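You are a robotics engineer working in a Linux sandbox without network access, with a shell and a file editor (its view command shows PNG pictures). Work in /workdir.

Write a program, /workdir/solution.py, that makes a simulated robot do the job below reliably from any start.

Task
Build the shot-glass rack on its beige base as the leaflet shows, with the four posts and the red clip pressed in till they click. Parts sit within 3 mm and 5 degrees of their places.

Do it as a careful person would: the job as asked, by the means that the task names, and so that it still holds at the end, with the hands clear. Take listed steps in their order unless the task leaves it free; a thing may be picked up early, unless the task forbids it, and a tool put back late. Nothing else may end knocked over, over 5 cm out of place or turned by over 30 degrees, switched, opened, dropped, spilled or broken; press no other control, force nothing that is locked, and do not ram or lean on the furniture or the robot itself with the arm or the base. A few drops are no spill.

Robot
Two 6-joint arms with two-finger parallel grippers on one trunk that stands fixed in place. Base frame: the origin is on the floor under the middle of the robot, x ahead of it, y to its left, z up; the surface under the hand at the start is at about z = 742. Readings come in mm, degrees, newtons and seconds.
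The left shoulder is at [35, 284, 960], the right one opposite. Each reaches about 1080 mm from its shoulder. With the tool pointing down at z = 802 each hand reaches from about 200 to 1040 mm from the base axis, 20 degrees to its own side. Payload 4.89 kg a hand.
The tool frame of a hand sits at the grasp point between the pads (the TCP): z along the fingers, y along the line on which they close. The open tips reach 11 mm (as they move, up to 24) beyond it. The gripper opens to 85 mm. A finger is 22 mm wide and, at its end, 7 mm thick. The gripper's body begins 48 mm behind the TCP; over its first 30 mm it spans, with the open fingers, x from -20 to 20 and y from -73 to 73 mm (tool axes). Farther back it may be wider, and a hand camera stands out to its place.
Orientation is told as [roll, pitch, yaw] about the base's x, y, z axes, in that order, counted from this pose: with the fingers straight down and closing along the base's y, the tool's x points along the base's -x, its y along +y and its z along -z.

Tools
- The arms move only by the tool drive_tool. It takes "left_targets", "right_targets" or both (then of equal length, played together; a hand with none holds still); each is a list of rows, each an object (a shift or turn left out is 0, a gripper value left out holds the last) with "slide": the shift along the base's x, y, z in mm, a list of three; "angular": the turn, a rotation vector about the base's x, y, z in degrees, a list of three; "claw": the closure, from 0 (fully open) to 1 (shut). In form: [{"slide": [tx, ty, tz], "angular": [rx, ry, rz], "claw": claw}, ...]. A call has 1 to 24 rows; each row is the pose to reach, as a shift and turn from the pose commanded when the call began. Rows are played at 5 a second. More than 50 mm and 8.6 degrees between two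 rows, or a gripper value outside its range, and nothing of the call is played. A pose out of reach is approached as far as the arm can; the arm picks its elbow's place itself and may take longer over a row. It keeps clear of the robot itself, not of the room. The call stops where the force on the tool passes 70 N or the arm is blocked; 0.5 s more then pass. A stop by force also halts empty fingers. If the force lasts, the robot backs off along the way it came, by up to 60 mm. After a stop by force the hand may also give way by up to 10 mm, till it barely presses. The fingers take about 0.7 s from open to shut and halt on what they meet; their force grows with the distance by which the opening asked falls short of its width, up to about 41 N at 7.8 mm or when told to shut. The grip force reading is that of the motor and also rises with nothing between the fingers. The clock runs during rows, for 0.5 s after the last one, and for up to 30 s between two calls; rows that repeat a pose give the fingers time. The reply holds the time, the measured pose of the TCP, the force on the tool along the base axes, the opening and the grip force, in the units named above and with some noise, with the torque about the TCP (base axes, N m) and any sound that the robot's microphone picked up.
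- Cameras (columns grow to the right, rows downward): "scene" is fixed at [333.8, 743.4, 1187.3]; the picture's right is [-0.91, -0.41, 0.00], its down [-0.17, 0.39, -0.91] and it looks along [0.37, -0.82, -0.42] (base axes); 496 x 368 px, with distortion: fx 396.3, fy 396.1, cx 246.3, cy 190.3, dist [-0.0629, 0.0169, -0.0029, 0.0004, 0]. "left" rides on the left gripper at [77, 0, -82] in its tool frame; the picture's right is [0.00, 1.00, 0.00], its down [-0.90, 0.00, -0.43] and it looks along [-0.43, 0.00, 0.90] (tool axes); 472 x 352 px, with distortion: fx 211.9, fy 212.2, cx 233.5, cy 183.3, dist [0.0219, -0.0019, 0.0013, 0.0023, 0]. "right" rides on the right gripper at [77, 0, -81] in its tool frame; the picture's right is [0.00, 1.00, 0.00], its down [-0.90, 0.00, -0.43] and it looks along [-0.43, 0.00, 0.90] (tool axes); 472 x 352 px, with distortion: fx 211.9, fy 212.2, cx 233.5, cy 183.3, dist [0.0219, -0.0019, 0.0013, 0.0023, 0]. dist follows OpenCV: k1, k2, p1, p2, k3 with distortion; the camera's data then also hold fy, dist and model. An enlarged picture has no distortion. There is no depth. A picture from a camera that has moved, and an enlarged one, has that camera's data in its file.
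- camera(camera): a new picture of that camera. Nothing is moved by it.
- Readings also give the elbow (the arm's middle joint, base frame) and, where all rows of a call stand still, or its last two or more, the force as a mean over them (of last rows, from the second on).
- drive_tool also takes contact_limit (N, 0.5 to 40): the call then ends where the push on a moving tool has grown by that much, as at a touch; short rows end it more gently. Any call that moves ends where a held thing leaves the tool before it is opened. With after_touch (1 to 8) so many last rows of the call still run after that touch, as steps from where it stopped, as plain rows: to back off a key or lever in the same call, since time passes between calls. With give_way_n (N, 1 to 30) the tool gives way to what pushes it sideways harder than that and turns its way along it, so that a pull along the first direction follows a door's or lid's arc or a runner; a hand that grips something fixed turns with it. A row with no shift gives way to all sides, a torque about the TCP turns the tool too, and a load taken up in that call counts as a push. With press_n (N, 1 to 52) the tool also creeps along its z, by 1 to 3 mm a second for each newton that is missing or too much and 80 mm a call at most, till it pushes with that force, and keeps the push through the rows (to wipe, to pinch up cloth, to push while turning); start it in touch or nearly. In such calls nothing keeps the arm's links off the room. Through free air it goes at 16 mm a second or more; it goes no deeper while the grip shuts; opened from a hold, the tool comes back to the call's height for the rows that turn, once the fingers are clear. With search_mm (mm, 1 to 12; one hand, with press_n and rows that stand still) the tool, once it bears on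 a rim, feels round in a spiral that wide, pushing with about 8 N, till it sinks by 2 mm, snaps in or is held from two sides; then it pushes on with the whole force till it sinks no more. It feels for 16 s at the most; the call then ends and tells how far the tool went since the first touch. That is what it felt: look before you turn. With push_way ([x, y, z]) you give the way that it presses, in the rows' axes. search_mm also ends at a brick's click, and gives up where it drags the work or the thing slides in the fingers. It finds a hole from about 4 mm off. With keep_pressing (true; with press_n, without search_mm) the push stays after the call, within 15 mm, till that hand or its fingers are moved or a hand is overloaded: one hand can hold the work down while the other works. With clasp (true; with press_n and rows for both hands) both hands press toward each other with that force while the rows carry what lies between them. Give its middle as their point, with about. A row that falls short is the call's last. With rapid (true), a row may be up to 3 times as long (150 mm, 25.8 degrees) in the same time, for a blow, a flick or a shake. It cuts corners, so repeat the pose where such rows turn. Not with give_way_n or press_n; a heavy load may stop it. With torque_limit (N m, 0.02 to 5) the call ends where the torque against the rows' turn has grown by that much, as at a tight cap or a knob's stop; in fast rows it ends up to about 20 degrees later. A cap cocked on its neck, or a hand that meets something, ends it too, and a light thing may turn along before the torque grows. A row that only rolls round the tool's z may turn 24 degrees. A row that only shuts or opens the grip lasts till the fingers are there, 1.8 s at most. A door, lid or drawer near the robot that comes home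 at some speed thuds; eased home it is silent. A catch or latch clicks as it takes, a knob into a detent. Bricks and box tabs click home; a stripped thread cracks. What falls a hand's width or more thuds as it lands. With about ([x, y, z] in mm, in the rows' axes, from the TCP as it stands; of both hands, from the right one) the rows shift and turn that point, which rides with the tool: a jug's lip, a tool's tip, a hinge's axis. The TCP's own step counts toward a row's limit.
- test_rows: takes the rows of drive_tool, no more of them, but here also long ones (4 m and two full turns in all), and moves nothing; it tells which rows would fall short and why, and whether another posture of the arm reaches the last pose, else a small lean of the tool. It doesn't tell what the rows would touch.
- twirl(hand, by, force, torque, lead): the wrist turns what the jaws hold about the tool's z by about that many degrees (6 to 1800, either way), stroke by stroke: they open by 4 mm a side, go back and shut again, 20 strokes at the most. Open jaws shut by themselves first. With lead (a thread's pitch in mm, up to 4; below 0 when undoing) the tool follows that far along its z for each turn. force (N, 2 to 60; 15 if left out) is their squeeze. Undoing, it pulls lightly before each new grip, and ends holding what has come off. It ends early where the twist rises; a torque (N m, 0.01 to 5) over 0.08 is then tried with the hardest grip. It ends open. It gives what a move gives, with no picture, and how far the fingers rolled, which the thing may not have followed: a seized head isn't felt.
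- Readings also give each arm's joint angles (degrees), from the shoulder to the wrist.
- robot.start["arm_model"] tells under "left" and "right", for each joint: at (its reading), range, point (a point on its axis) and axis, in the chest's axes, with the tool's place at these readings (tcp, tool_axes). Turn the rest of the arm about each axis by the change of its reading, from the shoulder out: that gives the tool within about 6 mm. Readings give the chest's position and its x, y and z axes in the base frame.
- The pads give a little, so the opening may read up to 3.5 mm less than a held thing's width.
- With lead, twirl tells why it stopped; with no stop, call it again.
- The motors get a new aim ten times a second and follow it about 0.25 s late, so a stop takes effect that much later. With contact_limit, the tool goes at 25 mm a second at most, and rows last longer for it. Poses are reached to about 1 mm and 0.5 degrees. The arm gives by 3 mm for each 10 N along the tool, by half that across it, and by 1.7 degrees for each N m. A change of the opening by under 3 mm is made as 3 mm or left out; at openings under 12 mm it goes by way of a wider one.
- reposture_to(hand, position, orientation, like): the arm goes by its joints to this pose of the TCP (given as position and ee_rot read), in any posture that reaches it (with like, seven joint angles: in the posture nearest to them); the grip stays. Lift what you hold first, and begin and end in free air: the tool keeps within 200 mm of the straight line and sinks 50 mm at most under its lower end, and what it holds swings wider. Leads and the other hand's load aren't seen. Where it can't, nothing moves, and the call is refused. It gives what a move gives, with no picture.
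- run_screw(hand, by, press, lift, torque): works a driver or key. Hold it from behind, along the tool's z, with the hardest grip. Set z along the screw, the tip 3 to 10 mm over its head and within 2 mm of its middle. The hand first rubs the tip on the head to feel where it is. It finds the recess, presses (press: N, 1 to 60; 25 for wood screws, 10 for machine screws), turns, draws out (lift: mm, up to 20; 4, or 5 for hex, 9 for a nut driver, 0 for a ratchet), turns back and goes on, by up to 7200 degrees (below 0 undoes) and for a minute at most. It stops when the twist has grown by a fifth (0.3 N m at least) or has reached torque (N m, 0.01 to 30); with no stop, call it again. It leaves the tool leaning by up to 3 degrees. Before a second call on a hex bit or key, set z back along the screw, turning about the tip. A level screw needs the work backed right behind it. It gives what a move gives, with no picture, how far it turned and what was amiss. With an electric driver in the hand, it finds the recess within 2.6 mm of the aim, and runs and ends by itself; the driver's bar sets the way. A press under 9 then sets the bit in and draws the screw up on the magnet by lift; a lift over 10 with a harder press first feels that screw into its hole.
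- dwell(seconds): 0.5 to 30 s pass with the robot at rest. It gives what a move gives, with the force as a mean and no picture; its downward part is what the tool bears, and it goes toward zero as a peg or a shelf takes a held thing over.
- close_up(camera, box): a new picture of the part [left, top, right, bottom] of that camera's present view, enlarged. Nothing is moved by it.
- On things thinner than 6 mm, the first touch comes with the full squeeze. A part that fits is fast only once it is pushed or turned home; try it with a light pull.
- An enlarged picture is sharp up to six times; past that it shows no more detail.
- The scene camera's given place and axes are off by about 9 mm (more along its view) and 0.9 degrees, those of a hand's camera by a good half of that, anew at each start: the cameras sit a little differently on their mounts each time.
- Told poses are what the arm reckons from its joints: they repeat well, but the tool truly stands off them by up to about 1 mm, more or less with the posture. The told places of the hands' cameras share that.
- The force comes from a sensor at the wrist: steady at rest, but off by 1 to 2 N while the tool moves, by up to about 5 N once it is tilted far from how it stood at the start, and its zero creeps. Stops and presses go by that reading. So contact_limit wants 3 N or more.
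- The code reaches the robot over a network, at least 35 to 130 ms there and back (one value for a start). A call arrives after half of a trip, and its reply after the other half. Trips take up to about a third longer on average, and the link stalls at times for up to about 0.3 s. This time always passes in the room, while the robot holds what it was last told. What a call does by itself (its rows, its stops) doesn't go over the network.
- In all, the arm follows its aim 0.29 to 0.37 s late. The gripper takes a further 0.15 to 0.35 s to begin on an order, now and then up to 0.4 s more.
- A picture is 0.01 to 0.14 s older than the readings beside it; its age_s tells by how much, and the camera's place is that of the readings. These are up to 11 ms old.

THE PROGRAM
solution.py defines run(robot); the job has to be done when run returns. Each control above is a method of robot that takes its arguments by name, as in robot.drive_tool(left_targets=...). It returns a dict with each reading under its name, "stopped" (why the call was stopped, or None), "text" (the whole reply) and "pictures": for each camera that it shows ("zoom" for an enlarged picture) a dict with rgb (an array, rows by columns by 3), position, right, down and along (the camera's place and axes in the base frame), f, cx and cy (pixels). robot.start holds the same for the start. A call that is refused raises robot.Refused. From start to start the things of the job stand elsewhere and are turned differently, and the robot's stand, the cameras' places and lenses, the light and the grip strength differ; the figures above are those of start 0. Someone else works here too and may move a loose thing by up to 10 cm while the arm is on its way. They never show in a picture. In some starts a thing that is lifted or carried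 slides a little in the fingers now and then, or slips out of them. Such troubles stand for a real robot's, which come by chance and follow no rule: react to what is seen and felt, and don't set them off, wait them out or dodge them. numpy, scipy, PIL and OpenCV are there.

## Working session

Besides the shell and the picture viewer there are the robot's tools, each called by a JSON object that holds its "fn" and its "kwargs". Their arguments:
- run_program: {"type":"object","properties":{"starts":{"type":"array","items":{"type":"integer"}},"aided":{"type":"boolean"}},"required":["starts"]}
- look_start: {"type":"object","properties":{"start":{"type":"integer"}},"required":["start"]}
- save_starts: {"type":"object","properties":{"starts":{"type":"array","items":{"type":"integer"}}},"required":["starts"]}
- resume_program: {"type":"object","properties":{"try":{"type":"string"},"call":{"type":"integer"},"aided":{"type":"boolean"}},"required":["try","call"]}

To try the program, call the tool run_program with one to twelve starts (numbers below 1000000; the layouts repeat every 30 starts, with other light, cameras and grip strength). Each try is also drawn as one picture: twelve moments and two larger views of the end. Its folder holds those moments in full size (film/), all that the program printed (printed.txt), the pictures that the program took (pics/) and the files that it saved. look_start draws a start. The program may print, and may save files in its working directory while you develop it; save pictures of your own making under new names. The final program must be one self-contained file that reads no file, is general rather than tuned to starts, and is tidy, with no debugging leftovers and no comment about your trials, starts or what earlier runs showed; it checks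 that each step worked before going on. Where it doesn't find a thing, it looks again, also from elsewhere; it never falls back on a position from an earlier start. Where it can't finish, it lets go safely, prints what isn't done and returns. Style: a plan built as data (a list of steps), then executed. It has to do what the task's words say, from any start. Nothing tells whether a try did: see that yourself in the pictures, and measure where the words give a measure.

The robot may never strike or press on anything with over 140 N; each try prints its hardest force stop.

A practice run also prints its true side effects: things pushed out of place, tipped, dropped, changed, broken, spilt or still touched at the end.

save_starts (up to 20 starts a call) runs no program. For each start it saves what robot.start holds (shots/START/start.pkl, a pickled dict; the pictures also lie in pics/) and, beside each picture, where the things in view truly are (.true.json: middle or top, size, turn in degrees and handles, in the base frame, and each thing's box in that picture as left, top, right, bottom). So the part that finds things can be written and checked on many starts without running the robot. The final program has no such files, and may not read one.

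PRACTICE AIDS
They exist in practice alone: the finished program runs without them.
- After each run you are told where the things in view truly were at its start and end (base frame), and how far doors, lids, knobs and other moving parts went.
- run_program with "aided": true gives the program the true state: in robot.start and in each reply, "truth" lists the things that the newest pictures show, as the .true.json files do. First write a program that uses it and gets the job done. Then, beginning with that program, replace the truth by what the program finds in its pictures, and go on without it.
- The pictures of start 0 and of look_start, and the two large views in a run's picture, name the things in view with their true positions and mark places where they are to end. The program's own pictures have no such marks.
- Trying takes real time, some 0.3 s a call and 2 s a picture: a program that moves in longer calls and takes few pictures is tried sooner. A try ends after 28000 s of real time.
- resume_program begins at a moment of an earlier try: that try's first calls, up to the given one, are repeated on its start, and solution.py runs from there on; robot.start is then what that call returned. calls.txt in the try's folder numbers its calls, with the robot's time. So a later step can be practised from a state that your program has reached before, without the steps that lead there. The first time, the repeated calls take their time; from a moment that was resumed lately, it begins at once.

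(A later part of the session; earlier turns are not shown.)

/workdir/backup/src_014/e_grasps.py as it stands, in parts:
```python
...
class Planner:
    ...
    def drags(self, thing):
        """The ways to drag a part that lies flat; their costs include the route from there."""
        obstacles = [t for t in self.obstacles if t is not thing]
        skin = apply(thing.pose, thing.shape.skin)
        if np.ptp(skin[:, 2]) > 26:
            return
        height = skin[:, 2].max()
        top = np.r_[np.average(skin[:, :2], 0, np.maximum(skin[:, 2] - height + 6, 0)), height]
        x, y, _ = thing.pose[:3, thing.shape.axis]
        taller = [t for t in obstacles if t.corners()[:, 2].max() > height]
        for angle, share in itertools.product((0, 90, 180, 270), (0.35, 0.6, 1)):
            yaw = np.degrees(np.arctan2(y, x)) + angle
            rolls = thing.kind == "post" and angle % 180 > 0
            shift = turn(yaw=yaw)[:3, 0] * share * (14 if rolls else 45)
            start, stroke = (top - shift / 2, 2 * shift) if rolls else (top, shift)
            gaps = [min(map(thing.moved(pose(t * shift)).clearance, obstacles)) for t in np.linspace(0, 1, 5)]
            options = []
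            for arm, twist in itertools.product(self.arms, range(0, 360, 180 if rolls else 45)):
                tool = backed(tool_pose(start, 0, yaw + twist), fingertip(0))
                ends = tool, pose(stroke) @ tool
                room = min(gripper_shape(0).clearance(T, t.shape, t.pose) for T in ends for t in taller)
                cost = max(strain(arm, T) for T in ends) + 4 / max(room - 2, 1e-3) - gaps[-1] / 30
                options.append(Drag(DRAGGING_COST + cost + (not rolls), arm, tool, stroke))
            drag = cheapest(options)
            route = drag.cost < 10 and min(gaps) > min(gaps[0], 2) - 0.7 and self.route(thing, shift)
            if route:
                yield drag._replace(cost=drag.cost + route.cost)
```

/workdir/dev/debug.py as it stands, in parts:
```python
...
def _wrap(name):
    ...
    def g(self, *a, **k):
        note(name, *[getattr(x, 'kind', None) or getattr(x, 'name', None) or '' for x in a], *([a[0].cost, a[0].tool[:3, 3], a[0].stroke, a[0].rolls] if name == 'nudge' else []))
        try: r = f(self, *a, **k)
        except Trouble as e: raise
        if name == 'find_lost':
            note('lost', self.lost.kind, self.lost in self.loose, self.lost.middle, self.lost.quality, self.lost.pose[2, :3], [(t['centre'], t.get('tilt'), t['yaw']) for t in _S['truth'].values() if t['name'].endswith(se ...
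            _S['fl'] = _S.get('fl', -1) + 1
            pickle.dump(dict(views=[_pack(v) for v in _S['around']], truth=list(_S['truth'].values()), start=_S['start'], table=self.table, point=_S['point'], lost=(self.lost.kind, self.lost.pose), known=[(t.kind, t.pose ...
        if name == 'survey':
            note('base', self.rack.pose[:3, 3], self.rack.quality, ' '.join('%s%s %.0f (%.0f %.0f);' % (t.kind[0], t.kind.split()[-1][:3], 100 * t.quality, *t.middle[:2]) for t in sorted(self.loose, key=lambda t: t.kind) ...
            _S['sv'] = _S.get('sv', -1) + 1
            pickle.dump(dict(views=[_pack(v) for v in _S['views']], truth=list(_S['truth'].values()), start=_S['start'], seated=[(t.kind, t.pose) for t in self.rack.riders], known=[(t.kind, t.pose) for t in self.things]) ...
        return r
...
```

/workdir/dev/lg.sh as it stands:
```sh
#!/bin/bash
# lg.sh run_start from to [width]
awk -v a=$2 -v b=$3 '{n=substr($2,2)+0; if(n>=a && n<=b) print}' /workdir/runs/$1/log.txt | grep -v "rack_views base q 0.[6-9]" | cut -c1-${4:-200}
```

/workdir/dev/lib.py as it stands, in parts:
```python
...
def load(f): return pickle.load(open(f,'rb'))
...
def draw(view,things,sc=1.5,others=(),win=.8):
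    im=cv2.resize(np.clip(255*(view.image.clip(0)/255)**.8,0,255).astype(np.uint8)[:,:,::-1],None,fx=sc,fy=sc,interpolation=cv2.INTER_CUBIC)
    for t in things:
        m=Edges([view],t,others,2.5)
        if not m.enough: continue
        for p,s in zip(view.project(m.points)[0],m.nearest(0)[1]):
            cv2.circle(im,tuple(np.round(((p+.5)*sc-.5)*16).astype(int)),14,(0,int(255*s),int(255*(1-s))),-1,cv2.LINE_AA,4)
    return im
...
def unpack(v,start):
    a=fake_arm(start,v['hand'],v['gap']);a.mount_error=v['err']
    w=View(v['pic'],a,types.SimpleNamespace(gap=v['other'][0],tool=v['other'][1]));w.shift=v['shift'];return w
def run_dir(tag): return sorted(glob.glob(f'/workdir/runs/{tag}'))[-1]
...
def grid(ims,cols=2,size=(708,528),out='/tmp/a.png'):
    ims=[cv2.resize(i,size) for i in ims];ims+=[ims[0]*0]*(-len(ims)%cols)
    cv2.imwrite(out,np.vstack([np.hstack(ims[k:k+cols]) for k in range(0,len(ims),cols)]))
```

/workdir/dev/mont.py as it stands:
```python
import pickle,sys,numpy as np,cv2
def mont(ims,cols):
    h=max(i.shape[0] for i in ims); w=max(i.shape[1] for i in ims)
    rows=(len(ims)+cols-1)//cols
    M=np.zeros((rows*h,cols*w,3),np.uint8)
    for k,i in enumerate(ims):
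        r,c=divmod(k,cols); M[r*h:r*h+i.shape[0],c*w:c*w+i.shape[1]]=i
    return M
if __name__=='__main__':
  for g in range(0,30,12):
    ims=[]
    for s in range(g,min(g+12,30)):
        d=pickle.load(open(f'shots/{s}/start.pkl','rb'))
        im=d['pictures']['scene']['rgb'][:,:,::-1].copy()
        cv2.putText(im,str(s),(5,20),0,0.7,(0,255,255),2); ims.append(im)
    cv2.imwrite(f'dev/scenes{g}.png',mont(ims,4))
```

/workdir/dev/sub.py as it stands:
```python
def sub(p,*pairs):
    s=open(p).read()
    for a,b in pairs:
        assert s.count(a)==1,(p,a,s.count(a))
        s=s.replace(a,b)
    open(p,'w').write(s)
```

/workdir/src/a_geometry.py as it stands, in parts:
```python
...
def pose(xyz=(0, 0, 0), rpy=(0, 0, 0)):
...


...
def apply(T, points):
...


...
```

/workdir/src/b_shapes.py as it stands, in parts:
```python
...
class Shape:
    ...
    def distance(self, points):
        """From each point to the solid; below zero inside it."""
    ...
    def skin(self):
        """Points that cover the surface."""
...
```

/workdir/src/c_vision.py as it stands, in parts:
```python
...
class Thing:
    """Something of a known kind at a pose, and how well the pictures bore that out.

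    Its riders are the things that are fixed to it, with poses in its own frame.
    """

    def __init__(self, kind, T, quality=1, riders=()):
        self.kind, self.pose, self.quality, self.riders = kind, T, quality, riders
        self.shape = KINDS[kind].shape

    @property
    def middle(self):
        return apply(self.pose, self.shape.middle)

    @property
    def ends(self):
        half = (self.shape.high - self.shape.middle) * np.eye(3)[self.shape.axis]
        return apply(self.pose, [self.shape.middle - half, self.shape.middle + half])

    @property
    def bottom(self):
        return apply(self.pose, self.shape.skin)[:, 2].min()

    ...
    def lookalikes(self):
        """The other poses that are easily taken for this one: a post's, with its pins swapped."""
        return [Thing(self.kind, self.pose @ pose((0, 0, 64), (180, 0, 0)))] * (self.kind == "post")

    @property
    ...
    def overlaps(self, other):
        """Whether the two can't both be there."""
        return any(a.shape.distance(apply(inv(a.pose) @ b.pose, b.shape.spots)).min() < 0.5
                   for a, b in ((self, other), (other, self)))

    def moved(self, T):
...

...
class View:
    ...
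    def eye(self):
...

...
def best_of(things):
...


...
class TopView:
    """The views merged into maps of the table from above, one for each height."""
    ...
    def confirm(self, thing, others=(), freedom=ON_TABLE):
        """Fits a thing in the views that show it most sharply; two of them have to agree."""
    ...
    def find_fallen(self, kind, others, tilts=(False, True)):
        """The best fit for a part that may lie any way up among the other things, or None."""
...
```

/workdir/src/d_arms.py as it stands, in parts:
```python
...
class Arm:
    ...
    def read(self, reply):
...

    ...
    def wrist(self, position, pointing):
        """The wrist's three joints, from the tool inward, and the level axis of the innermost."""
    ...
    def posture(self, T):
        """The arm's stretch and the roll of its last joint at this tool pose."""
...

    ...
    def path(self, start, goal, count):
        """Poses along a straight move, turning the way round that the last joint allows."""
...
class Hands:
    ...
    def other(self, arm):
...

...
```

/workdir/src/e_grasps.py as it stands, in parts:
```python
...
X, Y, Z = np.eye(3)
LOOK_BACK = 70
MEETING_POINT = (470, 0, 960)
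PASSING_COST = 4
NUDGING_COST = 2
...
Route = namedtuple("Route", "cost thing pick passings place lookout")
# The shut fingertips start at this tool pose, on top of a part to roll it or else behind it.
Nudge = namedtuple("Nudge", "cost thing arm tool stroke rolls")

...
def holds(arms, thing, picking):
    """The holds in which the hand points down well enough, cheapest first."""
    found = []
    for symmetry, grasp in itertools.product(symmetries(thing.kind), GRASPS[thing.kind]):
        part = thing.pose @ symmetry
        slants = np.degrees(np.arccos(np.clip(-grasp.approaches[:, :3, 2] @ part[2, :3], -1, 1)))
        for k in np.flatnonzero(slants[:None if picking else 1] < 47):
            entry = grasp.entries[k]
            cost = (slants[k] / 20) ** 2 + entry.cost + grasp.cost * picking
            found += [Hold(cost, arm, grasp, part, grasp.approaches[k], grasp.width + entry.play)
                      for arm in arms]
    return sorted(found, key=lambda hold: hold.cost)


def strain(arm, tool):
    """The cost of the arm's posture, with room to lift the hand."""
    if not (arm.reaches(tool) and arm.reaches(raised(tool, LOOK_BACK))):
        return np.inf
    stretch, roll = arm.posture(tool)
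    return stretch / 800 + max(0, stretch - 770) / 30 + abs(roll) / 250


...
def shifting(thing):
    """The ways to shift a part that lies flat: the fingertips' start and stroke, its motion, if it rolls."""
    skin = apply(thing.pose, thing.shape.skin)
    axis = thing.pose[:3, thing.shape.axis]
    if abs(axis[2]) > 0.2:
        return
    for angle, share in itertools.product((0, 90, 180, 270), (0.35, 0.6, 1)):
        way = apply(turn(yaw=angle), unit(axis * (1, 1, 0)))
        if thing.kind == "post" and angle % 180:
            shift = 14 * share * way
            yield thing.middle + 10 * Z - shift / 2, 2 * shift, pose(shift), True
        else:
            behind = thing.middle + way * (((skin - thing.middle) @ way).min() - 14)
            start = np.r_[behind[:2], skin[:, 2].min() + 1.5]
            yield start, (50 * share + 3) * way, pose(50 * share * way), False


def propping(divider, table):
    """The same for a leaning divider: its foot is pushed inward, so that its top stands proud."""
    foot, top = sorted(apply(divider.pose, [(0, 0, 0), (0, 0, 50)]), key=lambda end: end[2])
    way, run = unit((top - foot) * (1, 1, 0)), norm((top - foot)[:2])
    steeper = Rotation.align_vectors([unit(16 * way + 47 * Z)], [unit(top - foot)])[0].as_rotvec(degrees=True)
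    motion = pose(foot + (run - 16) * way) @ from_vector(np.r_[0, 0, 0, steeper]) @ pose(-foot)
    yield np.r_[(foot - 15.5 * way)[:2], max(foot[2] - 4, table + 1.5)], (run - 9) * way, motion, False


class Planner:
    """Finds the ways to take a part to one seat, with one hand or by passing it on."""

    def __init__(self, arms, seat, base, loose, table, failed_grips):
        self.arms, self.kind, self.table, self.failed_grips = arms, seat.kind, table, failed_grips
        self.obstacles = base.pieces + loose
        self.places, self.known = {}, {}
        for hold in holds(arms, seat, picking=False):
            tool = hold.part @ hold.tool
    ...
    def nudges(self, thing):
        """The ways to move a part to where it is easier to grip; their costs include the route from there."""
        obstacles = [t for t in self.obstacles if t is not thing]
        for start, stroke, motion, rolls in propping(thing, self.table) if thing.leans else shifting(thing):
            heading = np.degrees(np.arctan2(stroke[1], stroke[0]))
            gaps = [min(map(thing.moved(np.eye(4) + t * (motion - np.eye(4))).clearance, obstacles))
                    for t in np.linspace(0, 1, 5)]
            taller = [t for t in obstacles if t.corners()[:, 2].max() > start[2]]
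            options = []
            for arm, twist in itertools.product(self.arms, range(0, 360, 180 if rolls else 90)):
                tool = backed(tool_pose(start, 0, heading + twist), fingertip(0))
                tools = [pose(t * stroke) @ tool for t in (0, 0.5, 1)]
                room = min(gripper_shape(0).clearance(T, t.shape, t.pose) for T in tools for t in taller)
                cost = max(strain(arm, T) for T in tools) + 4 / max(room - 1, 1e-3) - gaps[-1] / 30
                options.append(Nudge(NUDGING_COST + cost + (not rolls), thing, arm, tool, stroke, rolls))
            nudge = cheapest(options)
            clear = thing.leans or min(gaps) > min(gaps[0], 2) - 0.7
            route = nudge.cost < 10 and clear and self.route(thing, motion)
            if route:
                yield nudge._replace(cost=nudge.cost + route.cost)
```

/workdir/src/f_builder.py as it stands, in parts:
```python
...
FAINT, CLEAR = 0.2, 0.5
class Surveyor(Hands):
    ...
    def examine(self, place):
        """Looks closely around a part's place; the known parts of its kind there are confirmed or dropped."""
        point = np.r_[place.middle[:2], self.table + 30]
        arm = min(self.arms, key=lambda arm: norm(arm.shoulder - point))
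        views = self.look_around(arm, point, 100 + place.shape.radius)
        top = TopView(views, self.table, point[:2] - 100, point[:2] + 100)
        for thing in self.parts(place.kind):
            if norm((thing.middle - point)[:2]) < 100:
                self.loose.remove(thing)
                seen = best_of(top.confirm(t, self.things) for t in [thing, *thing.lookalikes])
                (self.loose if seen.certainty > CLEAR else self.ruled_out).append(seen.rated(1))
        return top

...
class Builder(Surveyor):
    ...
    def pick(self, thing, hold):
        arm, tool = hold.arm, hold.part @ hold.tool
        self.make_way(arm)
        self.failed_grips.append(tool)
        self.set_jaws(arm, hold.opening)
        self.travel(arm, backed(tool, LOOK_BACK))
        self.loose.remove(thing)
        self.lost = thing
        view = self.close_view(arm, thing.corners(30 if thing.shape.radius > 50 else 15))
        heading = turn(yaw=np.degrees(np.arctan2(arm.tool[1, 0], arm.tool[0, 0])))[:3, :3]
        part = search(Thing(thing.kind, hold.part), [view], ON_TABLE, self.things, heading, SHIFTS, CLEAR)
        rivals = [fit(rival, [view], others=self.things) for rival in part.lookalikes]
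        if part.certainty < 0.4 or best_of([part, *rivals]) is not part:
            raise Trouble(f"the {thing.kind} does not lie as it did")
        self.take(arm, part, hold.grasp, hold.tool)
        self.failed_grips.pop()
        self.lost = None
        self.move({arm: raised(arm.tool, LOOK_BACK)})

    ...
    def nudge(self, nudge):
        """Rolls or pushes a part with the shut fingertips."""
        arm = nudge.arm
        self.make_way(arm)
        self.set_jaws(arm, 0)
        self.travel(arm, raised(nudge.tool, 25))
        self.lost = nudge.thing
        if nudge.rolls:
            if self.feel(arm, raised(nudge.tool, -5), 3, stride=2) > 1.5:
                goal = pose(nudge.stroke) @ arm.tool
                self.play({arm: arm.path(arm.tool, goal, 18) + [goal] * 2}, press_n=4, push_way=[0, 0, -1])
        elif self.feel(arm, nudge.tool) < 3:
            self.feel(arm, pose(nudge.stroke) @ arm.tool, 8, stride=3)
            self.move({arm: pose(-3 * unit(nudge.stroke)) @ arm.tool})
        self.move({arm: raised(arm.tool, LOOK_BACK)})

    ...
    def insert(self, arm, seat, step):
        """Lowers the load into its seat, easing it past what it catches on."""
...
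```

```bash
cd /workdir; for s in 11 15 2 10 6; do echo "== $s snaps $(grep -c 'heard: snap' runs/017_start$s/log.txt)"; grep -E "FORCED|TROUBLE|left the tool|Error|nudge" runs/017_start$s/log.txt | grep -v "slipped out" | cut -c7-70 | tr '\n' ';'; echo; done; for s in 14 18 24; do echo "== $s"; grep -E "FORCED|TROUBLE|left the tool|Error| lost |nudge" runs/017_start$s/log.txt | grep -v "slipped out"| cut -c7-190 | head -22; done
```

```text
== 11 snaps 5
#48 FORCED DROP long divider right [ 538.3 -332.7  872.2] rack [;#114 FORCED DROP long divider right [567.6 -51.1 911.1] rack [60;#173 TROUBLE no long divider is found that the hands can take to;#372 FORCED DROP post right [727.3  50.5 910.8] rack [602.2  84.;#466 FORCED DROP post left [716.6  55.4 911. ] rack [602.4  84.1;#505 TROUBLE the jaws did not close on the post;#700 FORCED DROP short rail left [659.4 274.9 910.9] rack [602.8;
== 15 snaps 5
#49 FORCED DROP long divider left [ 611.5 -176.9  910.2] rack [5;#114 FORCED DROP long divider left [560.7 -84.1 910.6] rack [575;#181 TROUBLE the fingers met something on their way to the long ;#222 TROUBLE the fingers met something on their way to the long ;#264 TROUBLE the jaws did not close on the long divider;#298 nudge  19.09 [ 597.2 -264.8  779.2] [ 8.  24.8  0. ] False;#464 FORCED DROP clip right [735.5 -40.8 922.3] rack [576.5  38.;#581 TROUBLE the fingers met something on their way to the post;#626 FORCED DROP post right [ 658.9 -109.4  942.7] rack [576.5  ;#751 TROUBLE the fingers met something on their way to the post;#784 TROUBLE the fingers met something on their way to the post;#849 FORCED DROP long rail left [603.3 319.3 910.7] rack [576.6 ;
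== 2 snaps 5
#48 FORCED DROP long divider left [558.6 -59.1 871.3] rack [552.;#135 FORCED DROP long divider right [ 563.5 -229.1  911.3] rack ;#418 FORCED DROP post left [829.  403.1 910.5] rack [551.5 104.5;#549 FORCED DROP long rail left [513.1 320.9 911.3] rack [551.5 ;#634 FORCED DROP short rail left [594.8 373.8 836.3] rack [552.6;
== 10 snaps 5
#72 FORCED DROP long divider right [651.1 -94.7 910.9] rack [641;#124 TROUBLE no long divider is found that the hands can take to;#200 FORCED DROP short divider right [ 600.1 -192.6  910.7] rack;#265 FORCED DROP short divider right [623.6 -65.4 911.1] rack [6;#339 TROUBLE no short divider is found that the hands can take t;#372 TROUBLE no short divider is found that the hands can take t;#493 FORCED DROP post right [746.7 -52.  924.6] rack [641.5  52.;#529 TROUBLE the post does not lie as it did;#563 nudge  10.09 [819.7 -60.7 784.5] [-25.3  11.9   0. ] True;#705 nudge  22.97 [827.8 103.1 766.5] [-0.3 33.   0. ] False;#745 nudge  17.50 [832.4 180.9 784.5] [-9.8  0.1  0. ] True;#783 nudge  19.39 [837.4 179.9 784.5] [-16.8   0.2   0. ] True;#870 FORCED DROP long rail left [648.8 178.3 910.5] rack [641.  ;
== 6 snaps 5
#145 FORCED DROP short divider right [ 501.2 -287.4  871.3] rack;#266 FORCED DROP clip right [ 739.5 -137.   910.9] rack [580.7  ;#339 FORCED DROP post left [777.6 134.7 910.4] rack [579.9   7.8;#547 FORCED DROP long rail left [675.4 267.4 910.3] rack [581.5 ;#612 FORCED DROP short rail left [590.1  56.8 910.6] rack [581.3;#650 TROUBLE the fingers met something on their way to the short;
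== 14
#50 FORCED DROP long divider right [ 544.1 -241.7  910.5] rack [551.4 143.1 762. ]
#82 lost long divider False [ 565.8 -242.1  879.4] 1 [-0. -0.  1.] [([567.0, -139.0, 771.0], 0, -1.0), ([565.0, -225.0, 778.0], 45, -1.0)]
#132 TROUBLE the fingers met something on their way to the long divider
#166 lost long divider False [ 566.1 -208.8  771. ] 1 [-0. -0.  1.] [([565.0, -224.0, 778.0], 45, -1.0)]
#171 TROUBLE the long divider does not lie as it did
#204 lost long divider False [ 565.4 -208.1  771. ] 1 [-0. -0.  1.] [([565.0, -224.0, 778.0], 45, -1.0)]
#210 TROUBLE the fingers met something on their way to the long divider
#244 lost long divider False [ 565.6 -207.7  771. ] 1 [-0.  0.  1.] [([565.0, -224.0, 778.0], 45, -1.0)]
#251 TROUBLE the jaws did not close on the long divider
#285 lost long divider False [ 566.2 -207.5  771. ] 1 [-0.  0.  1.] [([565.0, -220.0, 778.0], 45, -1.0)]
#290 TROUBLE the long divider does not lie as it did
#323 lost long divider False [ 566.1 -203.9  771. ] 1 [-0.  0.  1.] [([565.0, -220.0, 778.0], 45, -1.0)]
#329 TROUBLE the fingers met something on their way to the long divider
#363 lost long divider True [ 565.9 -221.   778.1] 1 [-0.   0.7  0.7] [([565.0, -220.0, 778.0], 45, -1.0)]
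#363 nudge  17.78 [ 565.  -254.1  780. ] [ 0.7 26.1  0. ] False
#402 lost long divider False [ 565.9 -221.   778.1] 1 [-0.   0.7  0.7] [([567.0, -208.0, 778.0], 45, -1.0)]
#408 TROUBLE the fingers met something on their way to the long divider
#442 lost long divider False [ 567.8 -191.5  771. ] 1 [0. 0. 1.] [([567.0, -207.0, 778.0], 45, -1.0)]
#449 TROUBLE the fingers met something on their way to the long divider
#484 lost long divider False [ 567.9 -190.2  771. ] 1 [-0.  0.  1.] [([567.0, -207.0, 778.0], 45, -1.0)]
#491 lost long divider False [ 567.8 -214.8  797.6] 0.30 [-0.   0.9 -0.3] [([567.0, -207.0, 778.0], 45, -1.0)]
#491 TROUBLE no long divider is found that the hands can take to its seat
== 18
#48 FORCED DROP long divider right [ 550.4 -424.5  871.9] rack [597.4 -65.9 762.1]
#81 lost long divider False [ 572.  -429.6  841.2] 1 [-0.  0.  1.] [([594.0, -329.0, 771.0], 0, -13.0), ([569.0, -429.0, 771.0], 0, -13.0)]
#209 FORCED DROP short divider right [ 574.9 -178.7  910.7] rack [599.  -65.1 762.1]
#241 lost short divider False [ 595.6 -179.7  879.7] 1 [ 0. -0.  1.] [([599.0, -86.0, 773.0], 0, -3.0)]
#247 TROUBLE the fingers met something on their way to the short divider
#281 lost short divider True [ 609.8 -314.6  777.3] 1 [0.  0.8 0.6] [([602.0, -294.0, 772.0], 5, -13.0), ([608.0, -315.0, 778.0], 45, -13.0)]
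#281 nudge  11.82 [ 601.8 -348.4  781. ] [ 6.8 28.5  0. ] False
#320 lost short divider True [ 604.7 -274.9  780.9] 1 [-0.2  0.   1. ] [([605.0, -276.0, 772.0], 5, -12.0), ([616.0, -298.0, 778.0], 45, -12.0)]
#324 TROUBLE the short divider does not lie as it did
#356 lost short divider True [ 617.1 -298.4  778.2] 1 [-0.   0.7 -0.7] [([605.0, -276.0, 772.0], 5, -12.0), ([616.0, -298.0, 778.0], 45, -12.0)]
#402 TROUBLE the short divider is not to be seen in its seat
#435 lost short divider False [605.    1.2 796.8] 0.57 [-0. -0.  1.] [([605.0, 1.0, 797.0], 180, 177.0), ([602.0, -43.0, 773.0], 0, -3.0), ([600.0, -87.0, 773.0], 0, -3.0)]
#599 TROUBLE the short divider is not to be seen in its seat
#632 lost short divider False [607.7  -0.5 797. ] 0.53 [0. 0. 1.] [([608.0, 0.0, 797.0], 180, 177.0), ([605.0, -44.0, 773.0], 0, -3.0), ([602.0, -88.0, 773.0], 0, -3.0)]
#697 TROUBLE the short divider is not to be seen in its seat
#730 lost short divider False [608.7  -1.8 797.2] 0.56 [ 0. -0.  1.] [([609.0, -2.0, 797.0], 180, 177.0), ([606.0, -46.0, 773.0], 0, -3.0), ([604.0, -90.0, 773.0], 0, -3.0)]
#762 TROUBLE the short divider is not to be seen in its seat
== 24
#70     R {}  gap 0.00 F [-0.2, -0.1, -0.2] z 872.40 stopped in row 3 (right hand): the held thing left the tool; the commanded pose is now the measured one
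#102 lost long divider False [ 654.2 -140.7  841.7] 1 [ 0. -0.  1.] [([642.0, -73.0, 771.0], 0, 11.0), ([655.0, -139.0, 780.0], 8, 11.0)]
#160 FORCED DROP short divider left [590.4  55.2 911.3] rack [584.6 158.  762.4]
#192 lost short divider True [636.4 -27.3 743.7] 1 [-0.  1. -0.] [([637.0, -27.0, 743.0], 90, 12.0)]
#198 TROUBLE the fingers met something on their way to the short divider
#232 lost short divider True [637.6 -27.8 756.2] 1 [-0.1  1.   0.2] [([637.0, -27.0, 743.0], 90, 12.0), ([661.0, -173.0, 771.0], 0, 11.0)]
#236 TROUBLE the short divider does not lie as it did
#268 lost short divider False [637.6 -27.8 756.2] 1 [-0.1  1.   0.2] [([637.0, -27.0, 743.0], 90, 12.0), ([661.0, -173.0, 771.0], 0, 11.0)]
#300 FORCED DROP short divider right [ 646.3 -212.1  911.1] rack [585.9 158.2 762.5]
#332 lost short divider False [ 667.5 -208.3  881.4] 1 [0. 0. 1.] [([688.0, -203.0, 771.0], 0, 11.0), ([680.0, -274.0, 771.0], 0, 11.0)]
#366 FORCED DROP short divider left [625.3 -34.7 911.5] rack [585.2 159.1 762.5]
#398 lost short divider True [637.7 -27.7 754.2] 1 [0.1 1.  0.1] [([637.0, -27.0, 743.0], 90, 12.0)]
#402 TROUBLE the short divider does not lie as it did
#434 lost short divider False [637.7 -27.7 754.2] 1 [0.1 1.  0.1] [([637.0, -27.0, 743.0], 90, 12.0)]
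#441 TROUBLE the jaws did not close on the short divider
#475 lost short divider True [633.4  -4.5 743.7] 1 [-0.  1. -0.] [([633.0, -3.0, 743.0], 90, 11.0)]
#475 nudge  21.53 [731.2  14.2 766.7] [-52. -10.   0.] False
#514 lost short divider True [590.2 -13.  744.5] 1 [-0.  1. -0.] [([589.0, -11.0, 743.0], 90, 11.0)]
#514 nudge  12.76 [582.8  25.3 766.7] [ 10. -52.   0.] False
#553 lost short divider True [601.3 -64.1 743.7] 1 [-0.  1.  0.] [([600.0, -62.0, 743.0], 90, 14.0)]
#559 TROUBLE the fingers met something on their way to the short divider
#591 lost short divider False [601.3 -64.1 743.7] 1 [-0.  1.  0.] [([600.0, -62.0, 743.0], 90, 14.0)]
```

```bash
cd /workdir && grep -E "examine (long|short).* q|pick (long|short).* q" runs/017_start14/log.txt | cut -c7-100 | head -24; dev/lg.sh 017_start24 192 270 420 | grep -v "route \["| cut -c7- | head -22; cat > dev/t34.py <<'EOF'
from lib import *
def get_lost(tag,n):
    d=load(f'{run_dir(tag)}/lost{n}.pkl');d['V']=[unpack(v,d['start']) for v in d['views']];d['K']=[Thing(*o) for o in d['known']];d['L']=Thing(*d['lost']);return d
if __name__=='__main__':
    ims=[]
    for a in sys.argv[1:]:
        tag,n=a.split(':');d=get_lost(tag,int(n))
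        ims+=[draw(v,[d['L']]+[t for t in d['K'] if 'divider' in t.kind],1.5) for v in d['V']]
    grid(ims,3,(640,477))
EOF
python3 dev/t34.py 017_start14:1 017_start24:2 017_start18:4
```

```text
#44   fit001 pick long divider q 0.83 [ 0.1 -0.2  0.   0.   0.   0. ]
#86   fit002 pick long divider q 0.83 [-2.   0.9 -0.  -0.  -0.   0. ]
#108   fit009 pick long divider q 0.83 [-3.3  0.4 -0.  -0.  -0.  -0.2]
#130   fit016 pick long divider q 0.49 [ 2.1 -0.5  0.   0.   0.   0.2]
#171   fit017 pick long divider q 0.24 [-0.9 -2.4  0.  -0.   0.  -1.8]
#208   fit018 pick long divider q 0.30 [ 1.  -0.7  0.   0.   0.   0.1]
#248   fit019 pick long divider q 0.30 [ 2.  -1.6  0.  -0.   0.   0.3]
#290   fit020 pick long divider q 0.21 [-1.3  0.4  0.   0.   0.   0.1]
#327   fit021 pick long divider q 0.42 [ 1.3 -1.4 -0.   0.  -0.   0.3]
#406   fit022 pick long divider q 0.33 [ 0.7 -1.2  0.  -0.   0.   0.3]
#447   fit023 pick long divider q 0.28 [-1.  -1.4 -0.  -0.  -0.   1.1]
#601   fit024 pick long divider q 0.47 [ 1.  -0.8 -0.   0.  -0.   0. ]
#192 lost short divider True [636.4 -27.3 743.7] 1 [-0.  1. -0.] [([637.0, -27.0, 743.0], 90, 12.0)]
#192 base [587.6 158.4 741.5] 0.59 ccli 75 (781 13); dhol 79 (661 -173); llea 100 (947 90); lrai 75 (665 328); lrai 67 (727 424); nnei 100 (764 672); ppos 92 (782 192); ppos 86 (781 142); ppos 68 (826 113); ppos 68 (804 284); phol 72 (781 167); sdiv 100 (636 -27); sdiv 62 (659 -173); sdiv 57 (680 -274); sdiv 48 (666 -208); srai 74 (654 371); srai 66 (656 476);
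#192   route short divider [636.4 -27.3 743.7] 1 16.0 right0 w50 open62 > left0
#192 pick short divider 
#195     R {'contact_limit': 12}  gap 62.10 F [-0.2, -0.5, -0.4] z 831.10 
#196   fit027 pick short divider q 0.82 [-1.4  1.  -0.  -0.  -0.   0.3]
#198     R {'contact_limit': 5}  gap 62.10 F [0.1, -0.3, 1.0] z 764.50 stopped in row 13 (right hand): touch
#198 TROUBLE the fingers met something on their way to the short divider
#204 survey short divider
#224 find_lost
#224 examine short divider
#232 lost short divider True [637.6 -27.8 756.2] 1 [-0.1  1.   0.2] [([637.0, -27.0, 743.0], 90, 12.0), ([661.0, -173.0, 771.0], 0, 11.0)]
#232 base [587.5 158.4 741.5] 0.66 ccli 71 (781 13); dhol 75 (660 -173); llea 100 (947 90); lrai 76 (665 328); lrai 74 (727 423); nnei 100 (764 672); ppos 83 (804 284); ppos 75 (826 113); ppos 75 (782 192); ppos 73 (781 142); phol 81 (782 167); sdiv 100 (638 -28); sdiv 100 (638 -28); sdiv 51 (659 -174); sdiv 45 (668 -207); srai 75 (655 371); srai 75 (655 475);
#232   route short divider [637.6 -27.8 756.2] 1 9.4 right13 w50 open62 > left0
#232 pick short divider 
#235     R {'contact_limit': 12}  gap 62.10 F [-0.1, -0.8, 0.4] z 844.70 
#236   fit028 pick short divider q 0.14 [23.1  2.6  0.   0.   0.  -1.1]
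#236 TROUBLE the short divider does not lie as it did
#240 survey short divider
#260 find_lost
#260 examine short divider
#268 lost short divider False [637.6 -27.8 756.2] 1 [-0.1  1.   0.2] [([637.0, -27.0, 743.0], 90, 12.0), ([661.0, -173.0, 771.0], 0, 11.0)]
```

View /tmp/a.png

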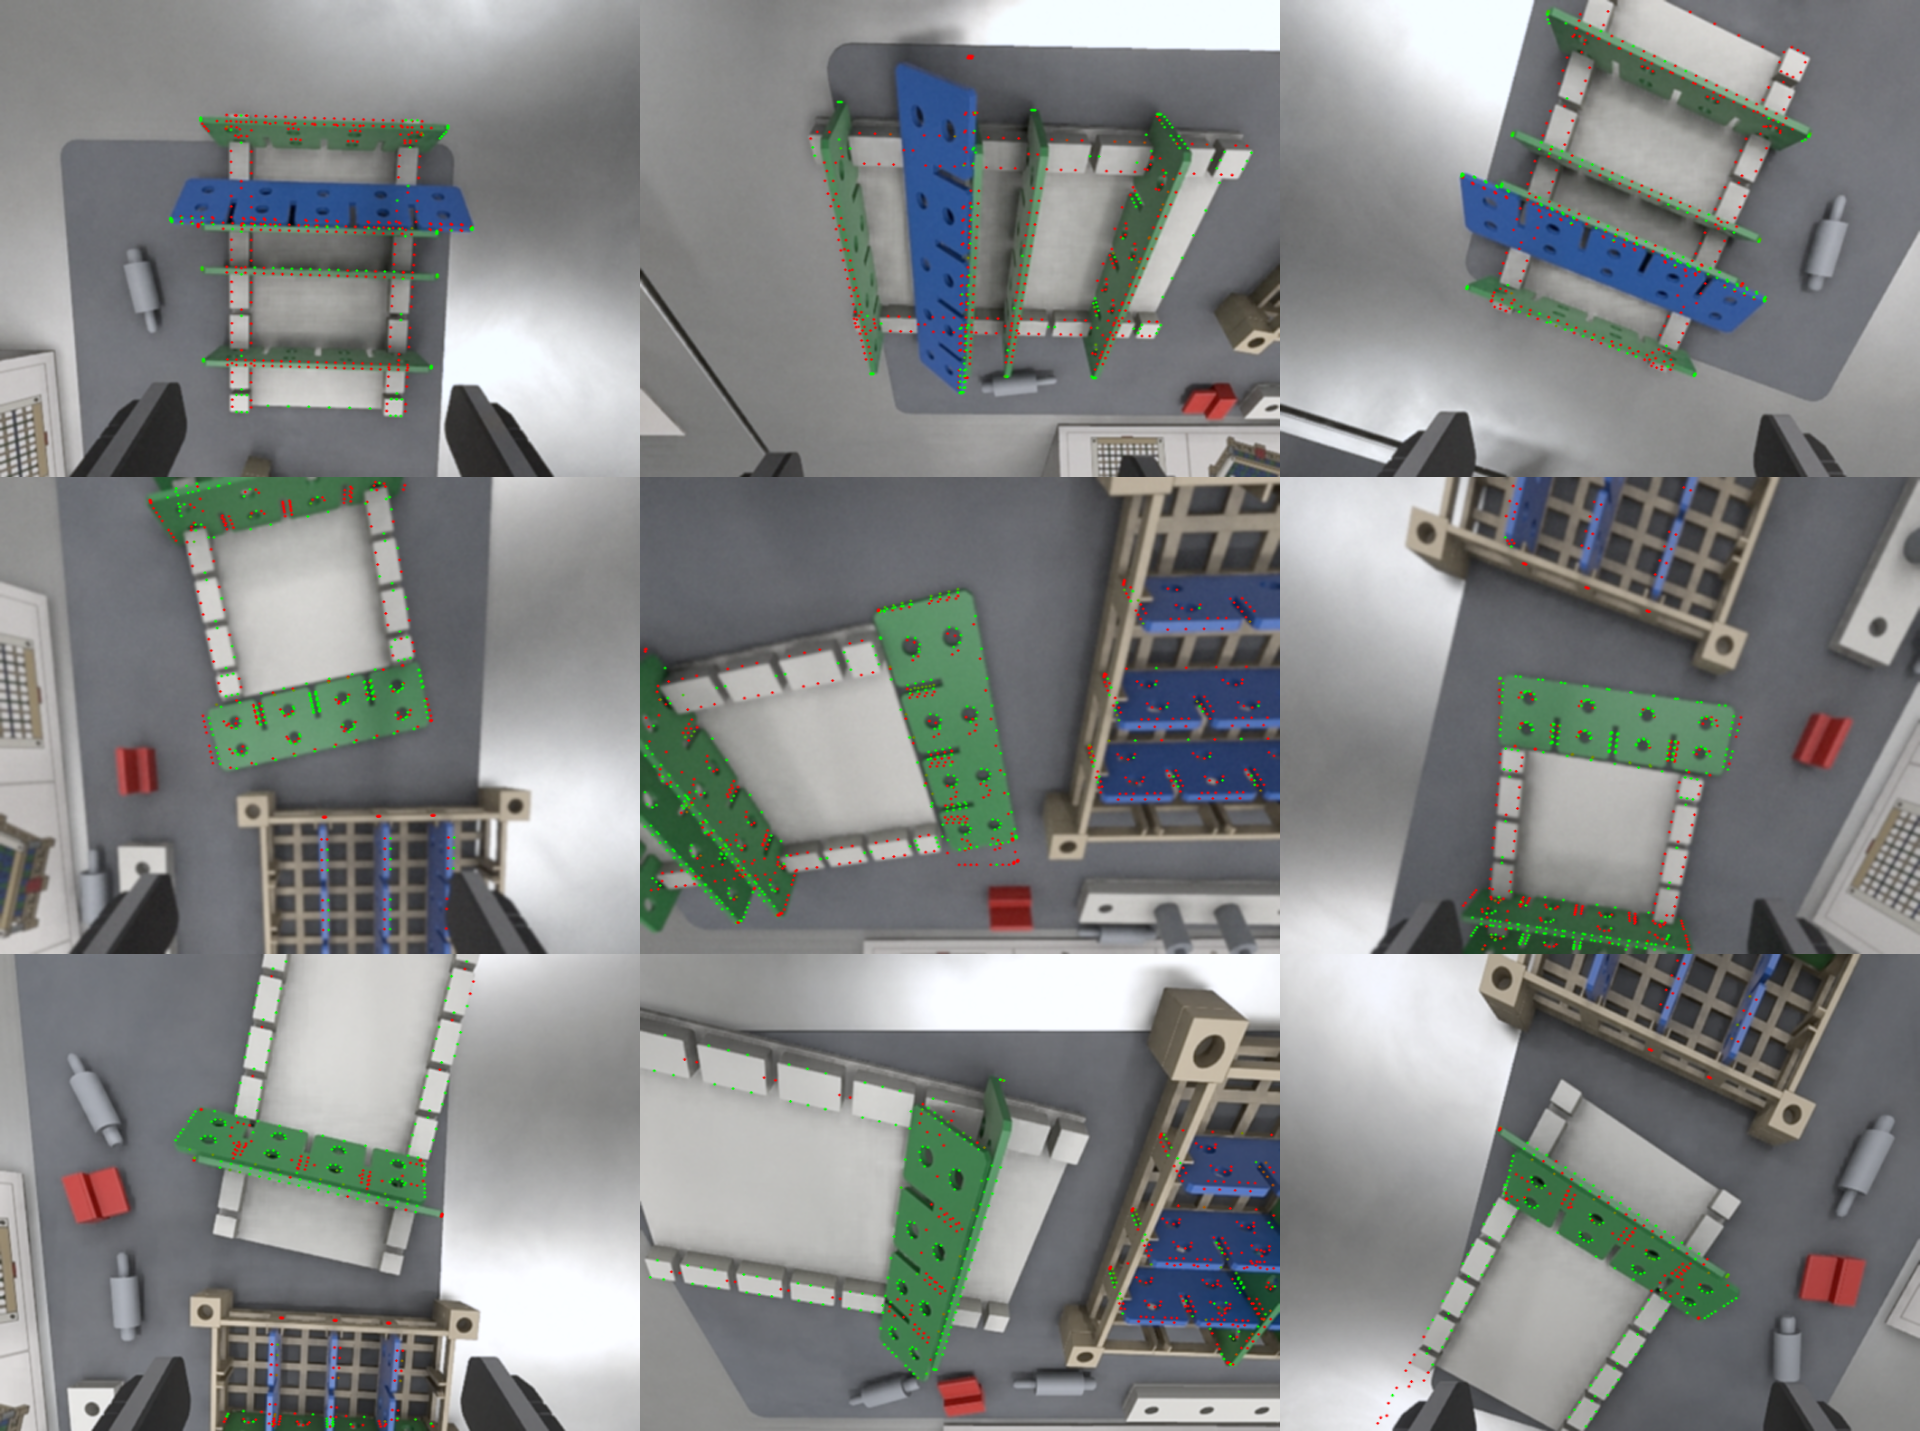

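```bash
cd /workdir && python3 - <<'EOF'
import sys; sys.path.insert(0,'dev')
from sub import sub
sub('src/c_vision.py',
("""    @property
    def leans(self):
        return self.kind.endswith("divider") and 0.3 < abs(self.pose[2, 2]) < 0.94

""",""),
("""        \"\"\"The other poses that are easily taken for this one: a post's, with its pins swapped.\"\"\"
        return [Thing(self.kind, self.pose @ pose((0, 0, 64), (180, 0, 0)))] * (self.kind == "post")
""","""        \"\"\"The poses that are easily taken for this one: pins swapped, or notches on the other side.\"\"\"
        spans = {"post": [64], "divider": [50]}.get(self.kind.split()[-1], [])
        return [Thing(self.kind, self.pose @ pose((0, 0, span), (180, 0, 0))) for span in spans]
"""),
("""        \"\"\"Whether the two can't both be there.\"\"\"
        return any(a.shape.distance(apply(inv(a.pose) @ b.pose, b.shape.spots)).min() < 0.5
                   for a, b in ((self, other), (other, self)))
""","""        \"\"\"Whether the two can't both be there, or are one thing that was seen twice.\"\"\"
        if self.kind == other.kind and self.distances(other, other.shape.skin).max() < 18:
            return True
        return any(a.distances(b, b.shape.spots).min() < 0.5 for a, b in ((self, other), (other, self)))

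    def distances(self, other, points):
        \"\"\"From this thing to some points of the other one.\"\"\"
        return self.shape.distance(apply(inv(self.pose) @ other.pose, points))
"""))
sub('src/e_grasps.py',
("slants[:None if picking else 1] < 47","slants < 58 if picking else slants[:1] < 47"),
("""    stretch, roll = arm.posture(tool)
    return stretch""","""    if arm.wrist(tool[:3, 3], tool[:3, 2])[1][2] < LOWEST_WRIST:
        return np.inf
    stretch, roll = arm.posture(tool)
    return stretch"""),
("LOOK_BACK = 70\n","LOOK_BACK = 70\nLOWEST_WRIST = 850\n"),
("""# The shut fingertips start at this tool pose, on top of a part to roll it or else behind it.
Nudge = namedtuple("Nudge", "cost thing arm tool stroke rolls")""","""# The shut fingertips start at this tool pose: on top of a part to roll or drag it, or else behind it.
Nudge = namedtuple("Nudge", "cost thing arm tool stroke on_top")"""),
("""    \"\"\"The ways to shift a part that lies flat: the fingertips' start and stroke, its motion, if it rolls.\"\"\"""",
"""    \"\"\"The ways to shift a part that lies flat: the fingertips' start and stroke, its shift, if on top.\"\"\""""),
("""            yield thing.middle + 10 * Z - shift / 2, 2 * shift, pose(shift), True
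        else:""","""            yield thing.middle + 10 * Z - shift / 2, 2 * shift, shift, True
        elif np.ptp(skin[:, 2]) < 12:
            yield thing.middle + 2 * Z, 50 * share * way, 50 * share * way, True
        else:"""),
("pose(50 * share * way), False","50 * share * way, False"),
("""        for start, stroke, motion, rolls in propping(thing, self.table) if thing.leans else shifting(thing):""","""        for start, stroke, shift, on_top in shifting(thing):"""),
("""            gaps = [min(map(thing.moved(np.eye(4) + t * (motion - np.eye(4))).clearance, obstacles))
                    for t in np.linspace(0, 1, 5)]
""","""            gaps = [min(map(thing.moved(pose(t * shift)).clearance, obstacles)) for t in np.linspace(0, 1, 5)]
"""),
("range(0, 360, 180 if rolls else 90)","range(0, 360, 180 if on_top else 90)"),
("NUDGING_COST + cost + (not rolls), thing, arm, tool, stroke, rolls)","NUDGING_COST + cost + (not on_top), thing, arm, tool, stroke, on_top)"),
("""            clear = thing.leans or min(gaps) > min(gaps[0], 2) - 0.7
            route = nudge.cost < 10 and clear and self.route(thing, motion)""","""            clear = min(gaps) > min(gaps[0], 2) - 0.7
            route = nudge.cost < 10 and clear and self.route(thing, pose(shift))"""))
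s=open('src/e_grasps.py').read()
a=s.index('def propping');b=s.index('class Planner')
open('src/e_grasps.py','w').write(s[:a]+s[b:])
sub('src/f_builder.py',
("(self.loose if seen.certainty > CLEAR else","(self.loose if seen.quality > CLEAR else"),
("if part.certainty < 0.4 or","if part.certainty < CLEAR or"),
('"""Rolls or pushes a part with the shut fingertips."""','"""Rolls, drags or pushes a part with the shut fingertips."""'),
("if nudge.rolls:","if nudge.on_top:"))
sub('dev/debug.py',("a[0].rolls","a[0].on_top"))
EOF
cat > dev/t35.py <<'EOF'
# offline examine + find_fallen on saved lost*.pkl
from lib import *
from t34 import get_lost
from multiprocessing import Pool
def one(f):
    tag=f.split('/')[-2];n=int(f.split('lost')[-1][:-4]);d=get_lost(tag,n);kind=d['L'].kind;p=d['point']
    if not kind.endswith(sys.argv[2]): return
    top=TopView(d['V'],d['table'],p[:2]-100,p[:2]+100);t0=time.time()
    tr=[t for t in d['truth'] if t['name'].endswith(kind)]
    def err(x):
        t=min(tr,key=lambda t:norm(x.middle-t['centre']),default=None)
        return '?' if not t else 'e%.0f t%.0f/%d'%(norm(x.middle-t['centre']),np.degrees(np.arccos(x.pose[2,2])),t['tilt'])
    K=list(d['K']);out=[]
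    for x in list(K):
        if x.kind==kind and norm((x.middle-p)[:2])<100 and x.middle[2]<800:
            K.remove(x);s=best_of(top.confirm(t,K) for t in [x,*x.lookalikes]);out.append('%.2f(%s)'%(s.quality,err(s)))
            if s.quality>CLEAR: K.append(s)
    near=[t for t in tr if norm(np.array(t['centre'][:2])-p[:2])<100 and not any(x.kind==kind and norm(x.middle-t['centre'])<4 for x in K)]
    F=top.find_fallen(kind,K)
    return f'{tag[1:3]}_{tag[9:]}:{n} {kind[:6]} known {" ".join(out)} | unfound {[t["tilt"] for t in near]} | fallen '+('%.2f %s'%(F.quality,err(F)) if F else '-')+' %.0fs'%(time.time()-t0)
if __name__=='__main__':
    with Pool(2,maxtasksperchild=3) as p:
        for r in p.imap(one,sorted(sum((glob.glob(f'/workdir/runs/{g}.pkl') for g in sys.argv[1].split(',')),[]))):
            if r: print(r,flush=True)
EOF
time timeout 570 python3 dev/t35.py "017_start14/lost[0137],017_start18/lost[1-5],017_start24/lost[0-6],017_start15/lost[0-5],017_start1[01]/lost[0-4]" divider
```

```text
17_10:0 long d known  | unfound [90] | fallen 0.37 e11 t86/90 107s
17_10:1 long d known  | unfound [90] | fallen 0.80 e1 t88/90 16s
17_10:2 short  known 0.83(e2 t0/0) 0.79(e1 t0/0) | unfound [] | fallen 0.13 e37 t165/0 86s
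17_10:3 short  known  | unfound [] | fallen 0.28 e63 t56/0 87s
17_10:4 short  known 0.79(e2 t0/0) 0.83(e1 t0/0) 0.66(e2 t0/0) | unfound [] | fallen 0.34 e21 t35/0 88s
17_11:0 long d known 0.82(e2 t0/0) | unfound [] | fallen 0.25 e27 t20/0 105s
17_11:1 long d known  | unfound [] | fallen 0.31 e50 t127/0 108s
17_11:2 long d known  | unfound [13] | fallen 0.71 e3 t13/13 14s
17_14:0 long d known 0.59(e18 t0/45) | unfound [45] | fallen 0.31 e20 t90/45 104s
17_14:1 long d known 0.41(e18 t0/45) | unfound [45] | fallen 0.69 e2 t44/45 104s
17_14:3 long d known 0.62(e18 t0/45) | unfound [45] | fallen 0.35 e22 t100/45 103s
17_14:7 long d known 0.41(e18 t0/45) | unfound [45] | fallen 0.66 e1 t45/45 101s
real	9m30.015s
user	13m29.612s
sys	0m1.705s
```

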